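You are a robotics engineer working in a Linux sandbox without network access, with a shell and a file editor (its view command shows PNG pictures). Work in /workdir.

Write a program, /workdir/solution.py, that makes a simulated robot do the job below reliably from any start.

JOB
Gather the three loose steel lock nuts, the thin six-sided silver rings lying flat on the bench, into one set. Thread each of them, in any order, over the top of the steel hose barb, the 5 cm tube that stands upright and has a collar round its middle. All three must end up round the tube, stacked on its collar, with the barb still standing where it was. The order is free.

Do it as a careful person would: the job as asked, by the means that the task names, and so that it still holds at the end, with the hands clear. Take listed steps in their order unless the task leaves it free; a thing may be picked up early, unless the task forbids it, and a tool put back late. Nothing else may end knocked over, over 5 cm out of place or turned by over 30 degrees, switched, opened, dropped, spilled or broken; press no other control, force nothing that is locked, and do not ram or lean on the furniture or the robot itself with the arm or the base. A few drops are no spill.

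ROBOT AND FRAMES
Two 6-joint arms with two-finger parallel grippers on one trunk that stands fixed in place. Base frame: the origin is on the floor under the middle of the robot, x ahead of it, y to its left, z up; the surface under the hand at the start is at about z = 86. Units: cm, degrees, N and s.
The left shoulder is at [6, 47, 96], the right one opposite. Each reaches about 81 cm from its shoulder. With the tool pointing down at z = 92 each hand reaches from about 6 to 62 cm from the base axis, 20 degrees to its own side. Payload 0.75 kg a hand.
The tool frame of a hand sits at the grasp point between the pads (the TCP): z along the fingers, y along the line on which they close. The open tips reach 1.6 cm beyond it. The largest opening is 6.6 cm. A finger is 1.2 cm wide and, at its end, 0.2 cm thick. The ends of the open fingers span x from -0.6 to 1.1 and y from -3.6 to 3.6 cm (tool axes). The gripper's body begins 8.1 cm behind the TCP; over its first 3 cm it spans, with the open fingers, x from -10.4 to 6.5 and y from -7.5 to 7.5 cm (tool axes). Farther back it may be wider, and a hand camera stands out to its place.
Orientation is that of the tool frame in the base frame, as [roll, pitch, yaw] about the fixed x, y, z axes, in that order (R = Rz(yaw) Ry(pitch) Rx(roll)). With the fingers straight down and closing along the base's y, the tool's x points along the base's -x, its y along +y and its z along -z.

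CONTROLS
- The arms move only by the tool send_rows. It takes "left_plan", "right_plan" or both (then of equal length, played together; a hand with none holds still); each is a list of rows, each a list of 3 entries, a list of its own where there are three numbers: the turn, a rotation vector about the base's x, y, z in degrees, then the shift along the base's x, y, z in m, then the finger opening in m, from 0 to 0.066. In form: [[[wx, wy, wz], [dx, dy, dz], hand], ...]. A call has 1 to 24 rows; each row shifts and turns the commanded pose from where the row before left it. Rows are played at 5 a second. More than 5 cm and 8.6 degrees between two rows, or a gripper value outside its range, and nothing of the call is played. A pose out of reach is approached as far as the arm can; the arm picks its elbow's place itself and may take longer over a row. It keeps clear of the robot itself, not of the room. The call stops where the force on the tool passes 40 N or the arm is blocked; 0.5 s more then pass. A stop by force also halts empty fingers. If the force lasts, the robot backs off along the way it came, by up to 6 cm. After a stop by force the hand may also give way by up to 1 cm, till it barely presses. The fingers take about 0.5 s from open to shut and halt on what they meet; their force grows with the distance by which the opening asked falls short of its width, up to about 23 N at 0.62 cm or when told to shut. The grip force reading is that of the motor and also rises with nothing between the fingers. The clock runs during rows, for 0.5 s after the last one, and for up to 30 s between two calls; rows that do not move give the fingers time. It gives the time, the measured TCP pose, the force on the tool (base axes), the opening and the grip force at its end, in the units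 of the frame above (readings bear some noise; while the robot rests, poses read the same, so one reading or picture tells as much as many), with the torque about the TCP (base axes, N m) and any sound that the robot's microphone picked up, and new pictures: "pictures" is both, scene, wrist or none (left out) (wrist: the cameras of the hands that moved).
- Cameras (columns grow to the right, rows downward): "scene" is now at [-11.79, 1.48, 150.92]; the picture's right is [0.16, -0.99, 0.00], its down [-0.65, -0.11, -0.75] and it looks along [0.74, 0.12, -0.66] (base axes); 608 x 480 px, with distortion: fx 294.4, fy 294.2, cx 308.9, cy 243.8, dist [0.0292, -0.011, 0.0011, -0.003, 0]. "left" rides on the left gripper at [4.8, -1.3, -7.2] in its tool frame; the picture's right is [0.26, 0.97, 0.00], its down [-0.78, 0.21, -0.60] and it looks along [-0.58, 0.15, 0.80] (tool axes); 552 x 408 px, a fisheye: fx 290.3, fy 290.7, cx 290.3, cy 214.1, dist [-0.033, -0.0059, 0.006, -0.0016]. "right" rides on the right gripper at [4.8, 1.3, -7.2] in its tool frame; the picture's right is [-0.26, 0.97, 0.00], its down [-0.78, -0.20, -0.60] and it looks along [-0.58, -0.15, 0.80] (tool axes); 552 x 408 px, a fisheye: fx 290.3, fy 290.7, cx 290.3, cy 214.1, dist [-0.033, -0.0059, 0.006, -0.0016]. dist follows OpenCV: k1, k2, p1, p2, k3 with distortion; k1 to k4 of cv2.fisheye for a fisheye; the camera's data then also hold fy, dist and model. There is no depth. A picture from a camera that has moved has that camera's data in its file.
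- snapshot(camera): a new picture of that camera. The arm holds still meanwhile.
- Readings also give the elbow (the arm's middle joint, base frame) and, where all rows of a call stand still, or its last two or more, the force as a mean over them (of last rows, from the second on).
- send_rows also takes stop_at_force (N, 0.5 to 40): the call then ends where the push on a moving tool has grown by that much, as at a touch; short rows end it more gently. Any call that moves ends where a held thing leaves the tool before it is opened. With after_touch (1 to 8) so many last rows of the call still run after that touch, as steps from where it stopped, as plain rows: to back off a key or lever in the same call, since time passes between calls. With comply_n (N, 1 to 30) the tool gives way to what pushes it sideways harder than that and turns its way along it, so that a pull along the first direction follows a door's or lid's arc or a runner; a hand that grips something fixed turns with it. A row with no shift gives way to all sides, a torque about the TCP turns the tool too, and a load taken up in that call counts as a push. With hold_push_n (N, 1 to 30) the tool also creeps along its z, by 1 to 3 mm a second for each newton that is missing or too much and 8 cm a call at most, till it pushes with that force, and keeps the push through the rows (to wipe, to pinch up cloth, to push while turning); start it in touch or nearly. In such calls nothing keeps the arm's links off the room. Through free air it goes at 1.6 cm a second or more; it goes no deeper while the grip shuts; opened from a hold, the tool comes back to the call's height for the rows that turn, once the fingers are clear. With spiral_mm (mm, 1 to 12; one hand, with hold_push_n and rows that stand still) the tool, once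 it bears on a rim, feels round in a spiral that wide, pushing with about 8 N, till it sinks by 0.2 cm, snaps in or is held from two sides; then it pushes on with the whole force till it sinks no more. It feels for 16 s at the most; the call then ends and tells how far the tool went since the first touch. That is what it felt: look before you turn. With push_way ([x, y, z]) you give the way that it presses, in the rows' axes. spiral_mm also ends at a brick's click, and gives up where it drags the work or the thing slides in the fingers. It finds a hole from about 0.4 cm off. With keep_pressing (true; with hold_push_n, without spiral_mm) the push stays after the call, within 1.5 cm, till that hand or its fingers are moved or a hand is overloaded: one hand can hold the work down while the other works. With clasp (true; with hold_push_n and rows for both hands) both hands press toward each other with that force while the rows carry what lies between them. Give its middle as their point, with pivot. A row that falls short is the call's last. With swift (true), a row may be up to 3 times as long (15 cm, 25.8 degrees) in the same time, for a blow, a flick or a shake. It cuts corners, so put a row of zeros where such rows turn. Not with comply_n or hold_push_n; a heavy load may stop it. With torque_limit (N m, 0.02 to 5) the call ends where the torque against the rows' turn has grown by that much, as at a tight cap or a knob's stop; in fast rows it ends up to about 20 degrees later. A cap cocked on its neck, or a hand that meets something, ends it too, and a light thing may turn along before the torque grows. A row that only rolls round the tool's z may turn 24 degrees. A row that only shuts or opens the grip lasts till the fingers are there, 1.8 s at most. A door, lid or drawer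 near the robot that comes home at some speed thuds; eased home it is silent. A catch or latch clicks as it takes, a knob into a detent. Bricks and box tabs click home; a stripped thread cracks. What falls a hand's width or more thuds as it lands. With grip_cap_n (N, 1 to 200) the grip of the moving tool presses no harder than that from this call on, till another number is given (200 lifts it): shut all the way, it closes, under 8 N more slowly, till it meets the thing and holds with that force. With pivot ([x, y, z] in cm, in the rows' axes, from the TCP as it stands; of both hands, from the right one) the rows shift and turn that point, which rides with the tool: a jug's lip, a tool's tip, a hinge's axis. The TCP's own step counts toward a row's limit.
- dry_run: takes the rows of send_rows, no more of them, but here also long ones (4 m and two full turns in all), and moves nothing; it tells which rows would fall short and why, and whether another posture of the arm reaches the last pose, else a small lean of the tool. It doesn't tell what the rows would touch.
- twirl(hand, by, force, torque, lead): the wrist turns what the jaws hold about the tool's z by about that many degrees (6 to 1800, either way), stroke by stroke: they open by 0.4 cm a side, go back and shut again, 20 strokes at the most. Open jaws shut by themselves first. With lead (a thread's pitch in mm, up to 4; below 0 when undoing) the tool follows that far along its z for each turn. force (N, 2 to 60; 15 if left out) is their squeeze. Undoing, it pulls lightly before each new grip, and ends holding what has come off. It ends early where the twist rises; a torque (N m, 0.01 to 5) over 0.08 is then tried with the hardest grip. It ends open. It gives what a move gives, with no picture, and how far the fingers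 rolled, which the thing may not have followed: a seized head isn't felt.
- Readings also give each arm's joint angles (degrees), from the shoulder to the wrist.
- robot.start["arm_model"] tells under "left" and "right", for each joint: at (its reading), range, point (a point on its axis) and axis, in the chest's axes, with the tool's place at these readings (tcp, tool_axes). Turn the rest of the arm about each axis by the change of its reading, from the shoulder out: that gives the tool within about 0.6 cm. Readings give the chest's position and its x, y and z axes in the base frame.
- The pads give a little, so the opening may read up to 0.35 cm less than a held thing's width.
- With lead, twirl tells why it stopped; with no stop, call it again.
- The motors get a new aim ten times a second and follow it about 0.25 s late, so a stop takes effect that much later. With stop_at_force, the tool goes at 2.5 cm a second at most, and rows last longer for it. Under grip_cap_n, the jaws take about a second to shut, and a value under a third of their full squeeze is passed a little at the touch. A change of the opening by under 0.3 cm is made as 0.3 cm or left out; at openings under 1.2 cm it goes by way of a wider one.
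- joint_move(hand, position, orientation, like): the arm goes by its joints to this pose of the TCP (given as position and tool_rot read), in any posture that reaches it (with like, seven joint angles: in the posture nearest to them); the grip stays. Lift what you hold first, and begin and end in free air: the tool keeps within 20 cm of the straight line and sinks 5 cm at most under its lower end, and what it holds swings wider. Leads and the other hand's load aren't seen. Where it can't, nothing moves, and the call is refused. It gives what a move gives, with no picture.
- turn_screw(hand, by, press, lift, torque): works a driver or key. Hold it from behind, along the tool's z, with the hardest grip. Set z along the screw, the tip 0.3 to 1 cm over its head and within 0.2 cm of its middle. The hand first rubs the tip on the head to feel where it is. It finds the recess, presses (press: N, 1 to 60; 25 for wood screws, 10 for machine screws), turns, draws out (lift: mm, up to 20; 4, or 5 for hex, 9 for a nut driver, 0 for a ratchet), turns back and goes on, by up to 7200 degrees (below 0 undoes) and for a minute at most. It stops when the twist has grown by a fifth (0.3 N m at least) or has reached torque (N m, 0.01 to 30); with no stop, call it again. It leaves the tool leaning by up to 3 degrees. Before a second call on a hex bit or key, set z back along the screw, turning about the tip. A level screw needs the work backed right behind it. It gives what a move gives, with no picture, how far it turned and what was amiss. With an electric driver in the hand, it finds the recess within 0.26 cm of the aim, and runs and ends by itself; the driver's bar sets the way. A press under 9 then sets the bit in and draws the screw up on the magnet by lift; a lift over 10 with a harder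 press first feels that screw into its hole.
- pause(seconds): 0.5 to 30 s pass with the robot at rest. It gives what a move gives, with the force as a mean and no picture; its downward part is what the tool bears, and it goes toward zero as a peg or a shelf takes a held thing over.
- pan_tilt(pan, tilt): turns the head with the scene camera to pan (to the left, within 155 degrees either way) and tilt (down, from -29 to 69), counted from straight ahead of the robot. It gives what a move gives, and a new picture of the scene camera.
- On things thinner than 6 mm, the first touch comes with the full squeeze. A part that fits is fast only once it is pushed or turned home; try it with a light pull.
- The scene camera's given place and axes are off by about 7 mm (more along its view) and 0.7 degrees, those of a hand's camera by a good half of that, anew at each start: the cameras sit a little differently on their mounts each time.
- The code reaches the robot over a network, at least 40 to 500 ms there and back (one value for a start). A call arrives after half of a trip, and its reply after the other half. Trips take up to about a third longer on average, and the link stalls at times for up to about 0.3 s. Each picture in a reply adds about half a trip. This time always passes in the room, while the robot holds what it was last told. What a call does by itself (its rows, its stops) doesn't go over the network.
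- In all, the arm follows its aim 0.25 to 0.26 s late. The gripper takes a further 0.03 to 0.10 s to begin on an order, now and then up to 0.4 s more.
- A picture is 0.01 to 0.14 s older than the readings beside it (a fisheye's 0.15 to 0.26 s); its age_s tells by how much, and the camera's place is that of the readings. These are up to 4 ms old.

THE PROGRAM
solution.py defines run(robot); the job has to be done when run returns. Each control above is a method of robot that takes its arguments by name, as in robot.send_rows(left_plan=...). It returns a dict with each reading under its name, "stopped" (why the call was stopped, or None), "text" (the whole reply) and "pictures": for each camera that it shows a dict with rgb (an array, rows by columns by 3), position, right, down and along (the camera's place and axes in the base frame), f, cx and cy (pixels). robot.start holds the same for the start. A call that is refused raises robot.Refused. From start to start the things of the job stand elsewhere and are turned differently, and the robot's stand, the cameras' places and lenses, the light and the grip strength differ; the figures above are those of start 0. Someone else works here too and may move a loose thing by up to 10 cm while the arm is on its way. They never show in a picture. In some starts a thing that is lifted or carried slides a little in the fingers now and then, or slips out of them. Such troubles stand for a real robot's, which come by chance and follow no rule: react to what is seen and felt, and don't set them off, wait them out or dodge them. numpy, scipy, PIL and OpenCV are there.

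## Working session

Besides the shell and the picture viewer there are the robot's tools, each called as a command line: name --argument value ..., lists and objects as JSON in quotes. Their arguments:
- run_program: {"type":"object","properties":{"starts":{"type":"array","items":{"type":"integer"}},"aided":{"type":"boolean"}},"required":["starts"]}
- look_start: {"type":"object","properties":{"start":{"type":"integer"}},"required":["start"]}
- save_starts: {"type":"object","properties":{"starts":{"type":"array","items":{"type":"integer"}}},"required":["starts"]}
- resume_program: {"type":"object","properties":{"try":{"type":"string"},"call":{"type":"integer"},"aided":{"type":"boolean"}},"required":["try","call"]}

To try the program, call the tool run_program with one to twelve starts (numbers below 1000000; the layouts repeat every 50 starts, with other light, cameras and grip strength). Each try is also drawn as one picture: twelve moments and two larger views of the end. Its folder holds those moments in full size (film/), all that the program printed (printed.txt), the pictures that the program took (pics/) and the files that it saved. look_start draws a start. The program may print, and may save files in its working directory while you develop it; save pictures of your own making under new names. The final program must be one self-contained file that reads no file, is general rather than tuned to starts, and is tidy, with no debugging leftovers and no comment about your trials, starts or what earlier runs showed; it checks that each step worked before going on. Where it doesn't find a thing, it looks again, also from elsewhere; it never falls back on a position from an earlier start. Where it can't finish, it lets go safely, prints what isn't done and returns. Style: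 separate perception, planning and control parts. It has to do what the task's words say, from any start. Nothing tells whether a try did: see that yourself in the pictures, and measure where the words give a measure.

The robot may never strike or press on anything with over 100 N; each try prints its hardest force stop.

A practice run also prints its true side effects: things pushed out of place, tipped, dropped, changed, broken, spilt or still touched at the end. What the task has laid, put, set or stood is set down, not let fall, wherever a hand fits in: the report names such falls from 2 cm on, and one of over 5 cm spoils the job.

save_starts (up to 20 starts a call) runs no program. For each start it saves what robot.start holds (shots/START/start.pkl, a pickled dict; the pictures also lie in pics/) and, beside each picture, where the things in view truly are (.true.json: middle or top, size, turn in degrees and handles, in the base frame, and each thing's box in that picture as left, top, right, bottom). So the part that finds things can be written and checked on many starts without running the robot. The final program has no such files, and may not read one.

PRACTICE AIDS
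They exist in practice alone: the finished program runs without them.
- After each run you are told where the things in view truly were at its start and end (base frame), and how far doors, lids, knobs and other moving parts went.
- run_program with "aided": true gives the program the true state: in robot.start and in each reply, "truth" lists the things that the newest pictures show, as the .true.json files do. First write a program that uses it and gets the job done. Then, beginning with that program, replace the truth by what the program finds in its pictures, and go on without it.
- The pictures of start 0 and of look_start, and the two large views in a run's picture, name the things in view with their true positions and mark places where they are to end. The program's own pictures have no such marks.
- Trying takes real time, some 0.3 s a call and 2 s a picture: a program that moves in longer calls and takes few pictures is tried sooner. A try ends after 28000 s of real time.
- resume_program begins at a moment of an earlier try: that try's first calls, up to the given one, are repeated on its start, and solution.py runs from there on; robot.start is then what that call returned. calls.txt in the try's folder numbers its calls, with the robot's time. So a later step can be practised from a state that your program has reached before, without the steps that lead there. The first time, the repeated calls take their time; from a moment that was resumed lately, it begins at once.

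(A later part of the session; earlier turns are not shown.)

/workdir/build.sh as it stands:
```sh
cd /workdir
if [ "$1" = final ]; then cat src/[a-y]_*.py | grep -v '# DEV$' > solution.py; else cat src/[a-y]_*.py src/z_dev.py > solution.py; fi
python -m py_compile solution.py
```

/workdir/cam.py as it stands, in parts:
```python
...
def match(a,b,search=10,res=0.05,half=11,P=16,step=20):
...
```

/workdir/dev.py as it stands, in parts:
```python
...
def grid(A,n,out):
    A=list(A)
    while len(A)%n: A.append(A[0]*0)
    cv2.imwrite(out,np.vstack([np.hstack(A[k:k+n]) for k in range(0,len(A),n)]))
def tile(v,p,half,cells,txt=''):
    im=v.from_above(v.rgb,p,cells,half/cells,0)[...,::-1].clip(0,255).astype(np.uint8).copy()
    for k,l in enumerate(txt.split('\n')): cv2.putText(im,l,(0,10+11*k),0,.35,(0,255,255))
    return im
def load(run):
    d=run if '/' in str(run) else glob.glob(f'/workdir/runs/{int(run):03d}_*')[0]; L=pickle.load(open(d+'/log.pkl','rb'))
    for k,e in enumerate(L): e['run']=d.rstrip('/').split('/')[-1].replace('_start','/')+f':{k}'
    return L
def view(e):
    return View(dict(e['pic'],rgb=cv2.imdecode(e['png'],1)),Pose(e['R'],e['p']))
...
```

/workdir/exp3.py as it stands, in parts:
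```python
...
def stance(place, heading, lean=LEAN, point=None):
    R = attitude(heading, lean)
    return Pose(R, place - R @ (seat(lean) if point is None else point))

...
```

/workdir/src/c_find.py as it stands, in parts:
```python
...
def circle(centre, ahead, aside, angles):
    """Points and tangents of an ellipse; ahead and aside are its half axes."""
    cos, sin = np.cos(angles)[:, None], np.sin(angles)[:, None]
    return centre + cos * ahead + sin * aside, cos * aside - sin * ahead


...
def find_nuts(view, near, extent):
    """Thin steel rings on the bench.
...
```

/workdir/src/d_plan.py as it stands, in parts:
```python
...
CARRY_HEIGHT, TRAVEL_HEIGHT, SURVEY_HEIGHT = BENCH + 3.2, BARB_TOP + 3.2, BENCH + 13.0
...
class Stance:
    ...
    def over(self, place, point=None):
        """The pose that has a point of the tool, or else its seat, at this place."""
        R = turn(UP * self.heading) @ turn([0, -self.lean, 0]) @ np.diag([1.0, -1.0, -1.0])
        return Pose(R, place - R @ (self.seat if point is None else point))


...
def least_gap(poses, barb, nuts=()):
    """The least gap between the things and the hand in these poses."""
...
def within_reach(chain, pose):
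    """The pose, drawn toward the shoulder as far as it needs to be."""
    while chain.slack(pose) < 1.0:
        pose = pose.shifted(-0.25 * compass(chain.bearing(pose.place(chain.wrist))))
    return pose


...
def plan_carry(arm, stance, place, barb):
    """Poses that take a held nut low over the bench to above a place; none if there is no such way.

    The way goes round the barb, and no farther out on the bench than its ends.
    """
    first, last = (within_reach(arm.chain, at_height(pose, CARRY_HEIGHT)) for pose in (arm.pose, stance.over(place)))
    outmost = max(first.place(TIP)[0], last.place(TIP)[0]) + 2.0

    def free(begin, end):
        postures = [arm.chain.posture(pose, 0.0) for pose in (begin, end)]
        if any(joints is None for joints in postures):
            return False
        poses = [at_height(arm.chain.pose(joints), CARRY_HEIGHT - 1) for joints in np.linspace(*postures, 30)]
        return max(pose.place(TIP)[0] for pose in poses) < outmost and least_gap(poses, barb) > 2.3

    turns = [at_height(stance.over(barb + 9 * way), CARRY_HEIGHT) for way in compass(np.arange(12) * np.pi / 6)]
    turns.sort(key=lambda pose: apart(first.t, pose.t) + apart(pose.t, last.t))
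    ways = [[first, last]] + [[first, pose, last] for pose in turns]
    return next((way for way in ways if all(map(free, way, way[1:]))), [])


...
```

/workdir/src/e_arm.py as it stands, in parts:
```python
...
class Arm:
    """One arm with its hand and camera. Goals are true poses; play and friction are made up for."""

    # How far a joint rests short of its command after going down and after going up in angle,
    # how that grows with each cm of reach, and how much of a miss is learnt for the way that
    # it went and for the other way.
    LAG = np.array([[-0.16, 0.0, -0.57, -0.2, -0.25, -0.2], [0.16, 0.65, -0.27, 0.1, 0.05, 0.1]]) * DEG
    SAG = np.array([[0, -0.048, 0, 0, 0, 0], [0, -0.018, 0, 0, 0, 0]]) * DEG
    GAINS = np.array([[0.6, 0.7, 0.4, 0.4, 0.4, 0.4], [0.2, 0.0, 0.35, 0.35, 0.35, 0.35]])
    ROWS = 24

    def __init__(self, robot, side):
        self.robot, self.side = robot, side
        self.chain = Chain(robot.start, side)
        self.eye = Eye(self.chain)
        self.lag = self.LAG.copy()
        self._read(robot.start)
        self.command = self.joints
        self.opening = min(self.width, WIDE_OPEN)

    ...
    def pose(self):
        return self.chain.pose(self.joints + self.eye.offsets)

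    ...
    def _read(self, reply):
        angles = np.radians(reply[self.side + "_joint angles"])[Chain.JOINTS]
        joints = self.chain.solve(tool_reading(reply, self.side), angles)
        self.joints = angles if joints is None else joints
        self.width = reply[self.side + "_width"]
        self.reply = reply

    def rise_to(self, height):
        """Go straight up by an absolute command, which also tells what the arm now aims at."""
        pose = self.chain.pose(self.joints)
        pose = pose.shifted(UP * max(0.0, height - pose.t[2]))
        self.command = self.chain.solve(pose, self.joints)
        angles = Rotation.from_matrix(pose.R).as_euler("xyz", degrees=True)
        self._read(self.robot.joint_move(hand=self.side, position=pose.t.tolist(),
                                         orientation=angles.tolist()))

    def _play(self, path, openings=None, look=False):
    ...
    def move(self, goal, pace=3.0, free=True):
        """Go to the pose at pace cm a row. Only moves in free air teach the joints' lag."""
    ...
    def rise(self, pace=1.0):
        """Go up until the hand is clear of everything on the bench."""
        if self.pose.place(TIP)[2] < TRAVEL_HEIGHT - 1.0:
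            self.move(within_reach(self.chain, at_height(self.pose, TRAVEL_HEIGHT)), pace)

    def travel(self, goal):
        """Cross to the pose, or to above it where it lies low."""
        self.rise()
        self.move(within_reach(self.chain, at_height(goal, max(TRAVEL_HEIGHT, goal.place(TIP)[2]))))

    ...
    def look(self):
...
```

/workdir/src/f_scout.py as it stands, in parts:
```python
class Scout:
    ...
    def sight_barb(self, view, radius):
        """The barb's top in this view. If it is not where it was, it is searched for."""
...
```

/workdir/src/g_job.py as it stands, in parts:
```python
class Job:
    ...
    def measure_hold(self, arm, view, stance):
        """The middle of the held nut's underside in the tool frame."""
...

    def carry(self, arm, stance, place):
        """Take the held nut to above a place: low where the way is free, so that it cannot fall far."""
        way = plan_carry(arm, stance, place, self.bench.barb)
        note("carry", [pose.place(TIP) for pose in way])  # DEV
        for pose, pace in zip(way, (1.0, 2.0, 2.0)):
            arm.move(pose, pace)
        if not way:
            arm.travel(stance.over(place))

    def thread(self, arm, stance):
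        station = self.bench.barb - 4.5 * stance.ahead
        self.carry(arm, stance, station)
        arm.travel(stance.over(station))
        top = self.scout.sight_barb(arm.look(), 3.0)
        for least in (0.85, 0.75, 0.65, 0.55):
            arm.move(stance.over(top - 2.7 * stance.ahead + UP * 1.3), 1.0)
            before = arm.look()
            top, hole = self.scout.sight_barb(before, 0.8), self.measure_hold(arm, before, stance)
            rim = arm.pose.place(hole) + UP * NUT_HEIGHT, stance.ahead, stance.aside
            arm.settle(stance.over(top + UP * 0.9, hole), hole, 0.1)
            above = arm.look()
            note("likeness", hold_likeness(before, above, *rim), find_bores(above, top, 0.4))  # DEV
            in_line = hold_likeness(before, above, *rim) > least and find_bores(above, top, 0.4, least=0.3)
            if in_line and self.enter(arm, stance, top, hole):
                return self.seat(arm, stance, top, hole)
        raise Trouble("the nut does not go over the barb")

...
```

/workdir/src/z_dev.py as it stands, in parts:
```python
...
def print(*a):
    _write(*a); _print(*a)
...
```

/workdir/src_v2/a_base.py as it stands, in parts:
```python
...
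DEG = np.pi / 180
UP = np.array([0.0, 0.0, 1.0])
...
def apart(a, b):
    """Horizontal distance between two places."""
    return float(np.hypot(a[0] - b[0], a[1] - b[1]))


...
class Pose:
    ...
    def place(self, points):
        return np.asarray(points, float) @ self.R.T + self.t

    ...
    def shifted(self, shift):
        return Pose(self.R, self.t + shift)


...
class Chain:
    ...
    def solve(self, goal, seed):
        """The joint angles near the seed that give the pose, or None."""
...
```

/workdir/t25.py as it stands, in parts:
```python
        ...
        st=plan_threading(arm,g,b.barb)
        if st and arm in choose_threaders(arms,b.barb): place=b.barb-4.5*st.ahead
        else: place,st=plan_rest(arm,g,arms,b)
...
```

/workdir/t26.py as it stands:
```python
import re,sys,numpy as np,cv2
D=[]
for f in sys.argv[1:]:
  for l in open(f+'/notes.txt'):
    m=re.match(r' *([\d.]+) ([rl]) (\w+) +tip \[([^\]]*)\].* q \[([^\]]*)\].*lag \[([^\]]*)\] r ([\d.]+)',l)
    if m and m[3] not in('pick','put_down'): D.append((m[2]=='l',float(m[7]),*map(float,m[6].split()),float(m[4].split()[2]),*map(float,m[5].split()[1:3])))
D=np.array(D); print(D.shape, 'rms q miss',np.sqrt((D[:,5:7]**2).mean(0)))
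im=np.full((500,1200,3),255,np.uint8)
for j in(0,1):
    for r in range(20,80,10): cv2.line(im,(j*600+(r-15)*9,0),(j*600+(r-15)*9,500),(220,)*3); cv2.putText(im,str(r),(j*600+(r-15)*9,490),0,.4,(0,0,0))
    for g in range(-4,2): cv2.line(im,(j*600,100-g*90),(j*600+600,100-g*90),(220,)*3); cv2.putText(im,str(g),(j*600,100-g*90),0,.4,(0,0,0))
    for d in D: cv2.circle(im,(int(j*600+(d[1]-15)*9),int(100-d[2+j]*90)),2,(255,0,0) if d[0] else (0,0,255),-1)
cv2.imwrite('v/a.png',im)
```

```bash
cd /workdir && cat > t27.py <<'E'
exec(open('dev.py').read())
L=load('runs/019_start55'); T=[]
for k,e in enumerate(L):
    if e['who']=='approach':
        v=view(e); n=min(find_nuts(v,v.pose.t,3),key=lambda n:apart(n.place,v.pose.t))
        T.append(tile(v,n.place+UP*.3,1.5,130,f"{k} tilt {[t['tilt'] for t in e['truth'] if 'nut' in t['name']]}"))
grid(T,4,'v/a.png')
E
python t27.py; python t26.py runs/019*; cp v/a.png v/b.png; python t27.py
```

```text
(795, 11) rms q miss [0.657397   0.88348894]
```

View /workdir/v/a.png

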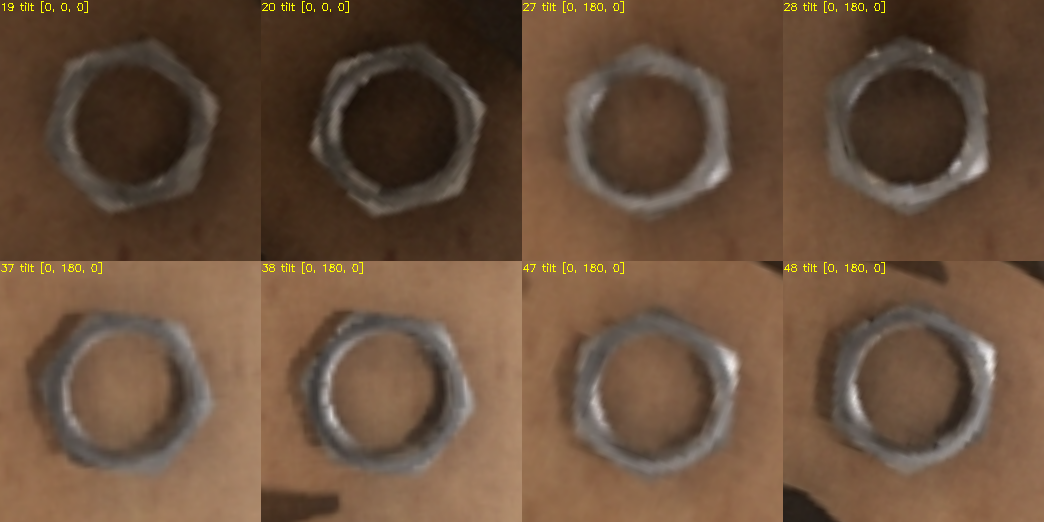

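```bash
cd /workdir && cat > t26.py <<'E'
import re,sys,numpy as np,cv2
np.set_printoptions(precision=2,suppress=True,linewidth=200)
D=[]
f6=lambda s:list(map(float,s.split()))
for k,f in enumerate(sys.argv[1:]):
  adrift={'l':0,'r':0}
  for l in open(f+'/notes.txt'):
    if 'arm was stopped' in l: adrift[l.split('the ')[1][0]]=1
    m=re.match(r' *([\d.]+) ([rl]) (\w+) +tip \[([^\]]*)\] miss \[([^\]]*)\] q \[([^\]]*)\].*lag \[([^\]]*)\] r ([\d.]+) dq \[([^\]]*)\]',l)
    if m and m[3] not in('pick','put_down'): D.append((k,m[2]=='l',adrift[m[2]],float(m[8]),*f6(m[5]),*f6(m[6]),*f6(m[7]),*f6(m[9])))
D=np.array(D); miss,q,lag,dq=D[:,4:7],D[:,7:13],D[:,13:19],D[:,19:25]
for a in(0,1):
    s=D[:,2]==a
    if s.any(): print('adrift',a,s.sum(),'rms miss',np.sqrt((miss[s]**2).mean(0)),'z range',np.percentile(miss[s,2],[0,1,99,100]),'q',np.sqrt((q[s]**2).mean(0)))
im=np.full((700,1200,3),255,np.uint8)
for j in range(6):
    x0,y0=j%3*400+200,j//3*350+140
    for g in range(-2,2): cv2.line(im,(x0-190,y0-g*60),(x0+190,y0-g*60),(220,)*3); cv2.putText(im,str(g),(x0-195,y0-g*60),0,.4,(0,0,0))
    cv2.line(im,(x0,y0-130),(x0,y0+200),(220,)*3)
    for d,l,x in zip(D,lag[:,j],dq[:,j]):
        if not d[2]: cv2.circle(im,(int(x0+38*np.arcsinh(x)),int(y0-l*60)),1,(255,0,0) if d[3]<45 else (0,0,255),-1)
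cv2.imwrite('v/a.png',im)
E
python t26.py runs/019*
```

```text
adrift 0 577 rms miss [0.11 0.11 0.16] z range [-0.44 -0.37  0.43  0.57] q [0.15 0.2  0.35 0.25 0.27 0.31]
adrift 1 218 rms miss [0.14 0.14 0.31] z range [-0.67 -0.49  1.03  1.78] q [0.21 0.4  0.72 0.47 0.69 0.54]
```

View /workdir/v/a.png

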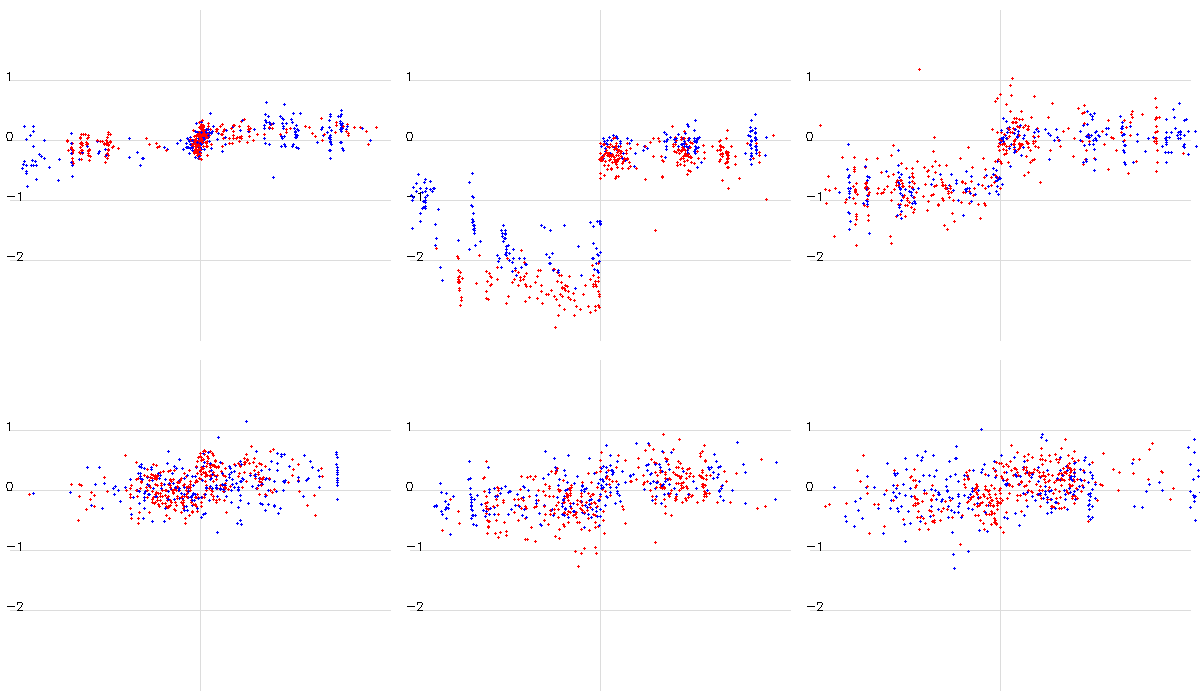

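```bash
cd /workdir && python - <<'E'
def sub(path, old, new):
    s=open(path).read()
    assert s.count(old)==1,(path,old,s.count(old))
    open(path,'w').write(s.replace(old,new))
sub('src/e_arm.py','LAG = np.array([[-0.16, 0.0, -0.57, -0.2, -0.25, -0.2], [0.16, 0.65, -0.27, 0.1, 0.05, 0.1]]) * DEG',
 'LAG = np.array([[-0.14, 0.0, -0.8, -0.05, -0.25, -0.15], [0.14, 0.65, 0.0, 0.2, 0.15, 0.15]]) * DEG')
sub('src/e_arm.py','''        self.command = self.joints
        self.opening =''','''        self.command, self.command_known = self.joints, False
        self.opening =''')
sub('src/e_arm.py','''    def rise_to(self, height):
        """Go straight up by an absolute command, which also tells what the arm now aims at."""
        pose = self.chain.pose(self.joints)
        pose = pose.shifted(UP * max(0.0, height - pose.t[2]))
        self.command = self.chain.solve(pose, self.joints)
        angles = Rotation.from_matrix(pose.R).as_euler("xyz", degrees=True)
        self._read(self.robot.joint_move(hand=self.side, position=pose.t.tolist(),
                                         orientation=angles.tolist()))
''','''    def rise_to(self, height):
        """Go straight up by an absolute command, which also tells what the arm now aims at."""
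        pose = self.chain.pose(self.joints)
        pose = within_reach(self.chain, pose.shifted(UP * max(1.0, height - pose.t[2])))
        angles = Rotation.from_matrix(pose.R).as_euler("xyz", degrees=True)
        self._read(self.robot.joint_move(hand=self.side, position=pose.t.tolist(), orientation=angles.tolist(),
                                         like=self.reply[self.side + "_joint angles"]))
        self.command, self.command_known = self.chain.solve(pose, self.joints), True
''')
sub('src/e_arm.py','''                self.command = self.joints
                raise''','''                self.command, self.command_known = self.joints, False
                raise''')
sub('src/e_arm.py','''        """Go up until the hand is clear of everything on the bench."""
''','''        """Go up until the hand is clear of everything on the bench."""
        if not self.command_known:
            self.command_known = True
            self.rise_to(TRAVEL_HEIGHT + 3.0)
''')
sub('src/g_job.py','''        station = self.bench.barb - 4.5 * stance.ahead
        self.carry(arm, stance, station)
        arm.travel(stance.over(station))
        top = self.scout.sight_barb(arm.look(), 3.0)
        for least in (0.85, 0.75, 0.65, 0.55):
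            arm.move(stance.over(top - 2.7 * stance.ahead + UP * 1.3), 1.0)
            before = arm.look()
            top, hole = self.scout.sight_barb(before, 0.8), self.measure_hold(arm, before, stance)
''','''        top = self.bench.barb
        self.carry(arm, stance, top - 4.5 * stance.ahead)
        for least in (0.85, 0.75, 0.65, 0.55):
            arm.move(stance.over(top - 3.0 * stance.ahead + UP * 1.2), 1.0)
            before = arm.look()
            top, hole = self.scout.sight_barb(before, 2.0), self.measure_hold(arm, before, stance)
''')
E
sed -n 1,60p src/e_arm.py | grep -n "command_known"; grep -h -A2 "LOOK.* thread " runs/019*/notes.txt | grep " bore " | head -3; python - <<'E'
import re,glob,numpy as np
d=[]
for f in glob.glob('/workdir/runs/01[349]*/notes.txt'):
    last=None; prev=''
    for l in open(f):
        m=re.match(r' +bore \[([^\]]*)\] [\d.]+ \[([^\]]*)\]',l)
        if m:
            p=np.array(m[1].split(),float)[:2]+np.array(m[2].split(),float)[:2]
            if last is not None and ' thread ' in prev: d.append(np.linalg.norm(p-last))
            last=p
        if 'LOOK' in l: prev=l
print(len(d),np.sort(d)[-12:].round(2))
E
```

```text
20:        self.command, self.command_known = self.joints, False
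46:        self.command, self.command_known = self.chain.solve(pose, self.joints), True
59:                self.command, self.command_known = self.joints, False
       bore [39.8  -1.62 91.1 ] 1.2695348262786865 [-0.09 -0.02 -0.05] 0.9791666865348816
       bore [39.84 -1.63 91.1 ] 1.2474796772003174 [-0.12 -0.02 -0.03] 0.875
       bore [39.87 -1.64 91.1 ] 1.1417617797851562 [-0.13 -0.02 -0.03] 1.0
110 [0.07 0.08 0.1  0.1  0.12 0.36 0.55 0.59 0.63 0.76 1.16 1.8 ]
```

```bash
cd /workdir && python - <<'E'
import re,glob,numpy as np
for f in glob.glob('/workdir/runs/01[349]*/notes.txt'):
    last=None; prev=''
    for l in open(f):
        m=re.match(r' +bore \[([^\]]*)\] [\d.]+ \[([^\]]*)\]',l)
        if m:
            p=np.array(m[1].split(),float)[:2]+np.array(m[2].split(),float)[:2]
            if last is not None and ' thread ' in prev and np.linalg.norm(p-last)>.3: print(f[14:25],last,p,lp[:60],'|',prev[:70],l[-30:-1])
            last=p; lp=prev
        if 'LOOK' in l: prev=l
E
```

```text
019_start58 [31.88 -7.97] [32.45 -8.48]  240.7 l LOOK 39 look_from off [ 0.    0.15 -0.09 -0.29 -0.2 |  285.9 r LOOK 43 thread off [ 0.    0.27 -0.2  -2.28 -0.64  2.64] None 44751 [ 0.08  0.05 -0.01] 1.0
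013_start52 [28.95 10.77] [29.39 10.38]  145.7 l LOOK 27 look_from off [-0.    0.21  0.22 -2.99  2.2 |  198.8 r LOOK 33 thread off [-0.    0.08 -0.25  1.21 -1.45  4.99] None 28394 [-0.13 -0.01 -0.01] 1.0
014_start64 [21.64  3.3 ] [21.35  3.52]  271.7 l LOOK 37 look_from off [ 0.    0.27  0.25 -1.25  1.  |  316.1 r LOOK 41 thread off [ 0.    0.13 -0.32  2.16 -0.14  1.51] ((28 52417 [ 0.01  0.   -0.03] 1.0
019_start53 [23.46 -1.49] [22.39 -1.04]  221.2 l LOOK 37 look_from off [ 0.    0.05 -0.12 -0.7   1.5 |  261.2 r LOOK 41 thread off [-0.   -0.1  -0.44  3.41  2.02 -0.37] None 00684 [ 0.03 -0.01 -0.06] 1.0
019_start52 [28.93 10.82] [29.4 10.4]  235.7 l LOOK 39 look_from off [ 0.    0.24  0.2  -3.08  2.2 |  278.0 r LOOK 43 thread off [-0.    0.1  -0.24  1.23 -1.48  4.93] None 27295 [ 0.1  -0.03 -0.02] 1.0
013_start60 [ 30.8  -13.95] [ 32.08 -12.69]   77.9 l LOOK 17 look_from off [ 0.   -0.   -0.11  3.73  0.2 |  130.7 r LOOK 22 thread off [-0.    0.05 -0.36  1.83 -0.15 -1.6 ] None 54395 [ 0.07  0.05 -0.04] 1.0
014_start52 [28.98 10.76] [29.41 10.41]  187.0 l LOOK 33 thread off [ 0.    0.23  0.27 -3.    2.19   |  235.6 r LOOK 38 thread off [ 0.    0.18 -0.37  1.21 -1.42  5.02] ((20 12549 [ 0.09 -0.02 -0.02] 1.0
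```

```bash
cd /workdir && python - <<'E'
def sub(path, old, new):
    s=open(path).read()
    assert s.count(old)==1,(path,old,s.count(old))
    open(path,'w').write(s.replace(old,new))
sub('src/d_plan.py','least_gap(poses, barb) > 2.3','least_gap(poses, barb) > 3.6')
sub('src/d_plan.py','barb + 9 * way','barb + 10.5 * way')
sub('src/d_plan.py','The way goes round the barb, and no farther out on the bench than its ends.','The way gives the barb a wide berth, and goes no farther out on the bench than its ends.')
sub('src/g_job.py','''        self.carry(arm, stance, top - 4.5 * stance.ahead)
        for least in (0.85, 0.75, 0.65, 0.55):
            arm.move(stance.over(top - 3.0 * stance.ahead + UP * 1.2), 1.0)
            before = arm.look()
            top, hole = self.scout.sight_barb(before, 2.0), self.measure_hold(arm, before, stance)
''','''        self.carry(arm, stance, top - 6.0 * stance.ahead)
        for least in (0.85, 0.8, 0.75, 0.65, 0.55):
            arm.move(stance.over(top - 3.0 * stance.ahead + UP * 1.2), 1.0)
            before = arm.look()
            expected, top = top, self.scout.sight_barb(before, 2.8)
            if apart(top, expected) > 0.6:
                continue
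            hole = self.measure_hold(arm, before, stance)
''')
sub('src/e_arm.py','''        if not self.command_known:
            self.command_known = True
            self.rise_to(TRAVEL_HEIGHT + 3.0)
''','''        if not self.command_known:
            self.rise_to(TRAVEL_HEIGHT + 3.0)
''')
sub('src/e_arm.py','''        self._read(self.robot.joint_move(hand''','''        self.command_known = True
        self._read(self.robot.joint_move(hand''')
sub('src/e_arm.py','''        self.command, self.command_known = self.chain.solve(pose, self.joints), True
''','''        self.command = self.chain.solve(pose, self.joints)
''')
E
sed -i 's/4.5\*st.ahead/6*st.ahead/' t25.py; sh build.sh; python t25.py | tail -31 | cut -c1-90 | grep "(0\|^\["
```

```text
0 [45.6 -9.4] [(2, 31, 0.03), (0, 3, 0.21), (3, 13, 0.1)]
2 [29.2 10.1] [(0, 21, 0.41), (2, 36, 0.02), (3, 9, 0.06)]
4 [42.4  5.7] [(0, 5, 0.21), (2, 26, 0.02), (2, 9, 0.02)]
9 [22.5 -6.1] [(2, 40, 0.02), (0, 19, 0.31), (2, 11, 0.02)]
18 [39.8 -6.6] [(2, 28, 0.02), (0, 6, 0.31), (2, 13, 0.02)]
22 [ 32.8 -13.7] [(2, 32, 0.02), (0, 4, 0.19), (3, 17, 0.05)]
25 [43.6 17.4] [(0, 7, 0.19), (3, 19, 0.08), (3, 18, 0.09)]
27 [27.2  9.7] [(0, 4, 0.21), (2, 32, 0.02), (2, 8, 0.02)]
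29 [41.6 12.7] [(0, 5, 0.18), (3, 14, 0.14), (2, 6, 0.02)]
[ 9  0 61 20]
```

```bash
cd /workdir && python - <<'E'
def sub(path, old, new):
    s=open(path).read()
    assert s.count(old)==1,(path,old,s.count(old))
    open(path,'w').write(s.replace(old,new))
sub('src/g_job.py','''    def carry(self, arm, stance, place):
        """Take the held nut to above a place: low where the way is free, so that it cannot fall far."""
        way = plan_carry(arm, stance, place, self.bench.barb)
''','''    def carry(self, arm, stance, place, short=0.0):
        """Take the held nut to above a place.

        If there is a free way it goes low, so that it cannot fall far, and stops so much short of it.
        """
        way = plan_carry(arm, stance, place - short * stance.ahead, self.bench.barb)
''')
sub('src/g_job.py','self.carry(arm, stance, top - 6.0 * stance.ahead)','self.carry(arm, stance, top - 3.0 * stance.ahead, short=3.0)')
E
sh build.sh
```

```text
(no output)
```

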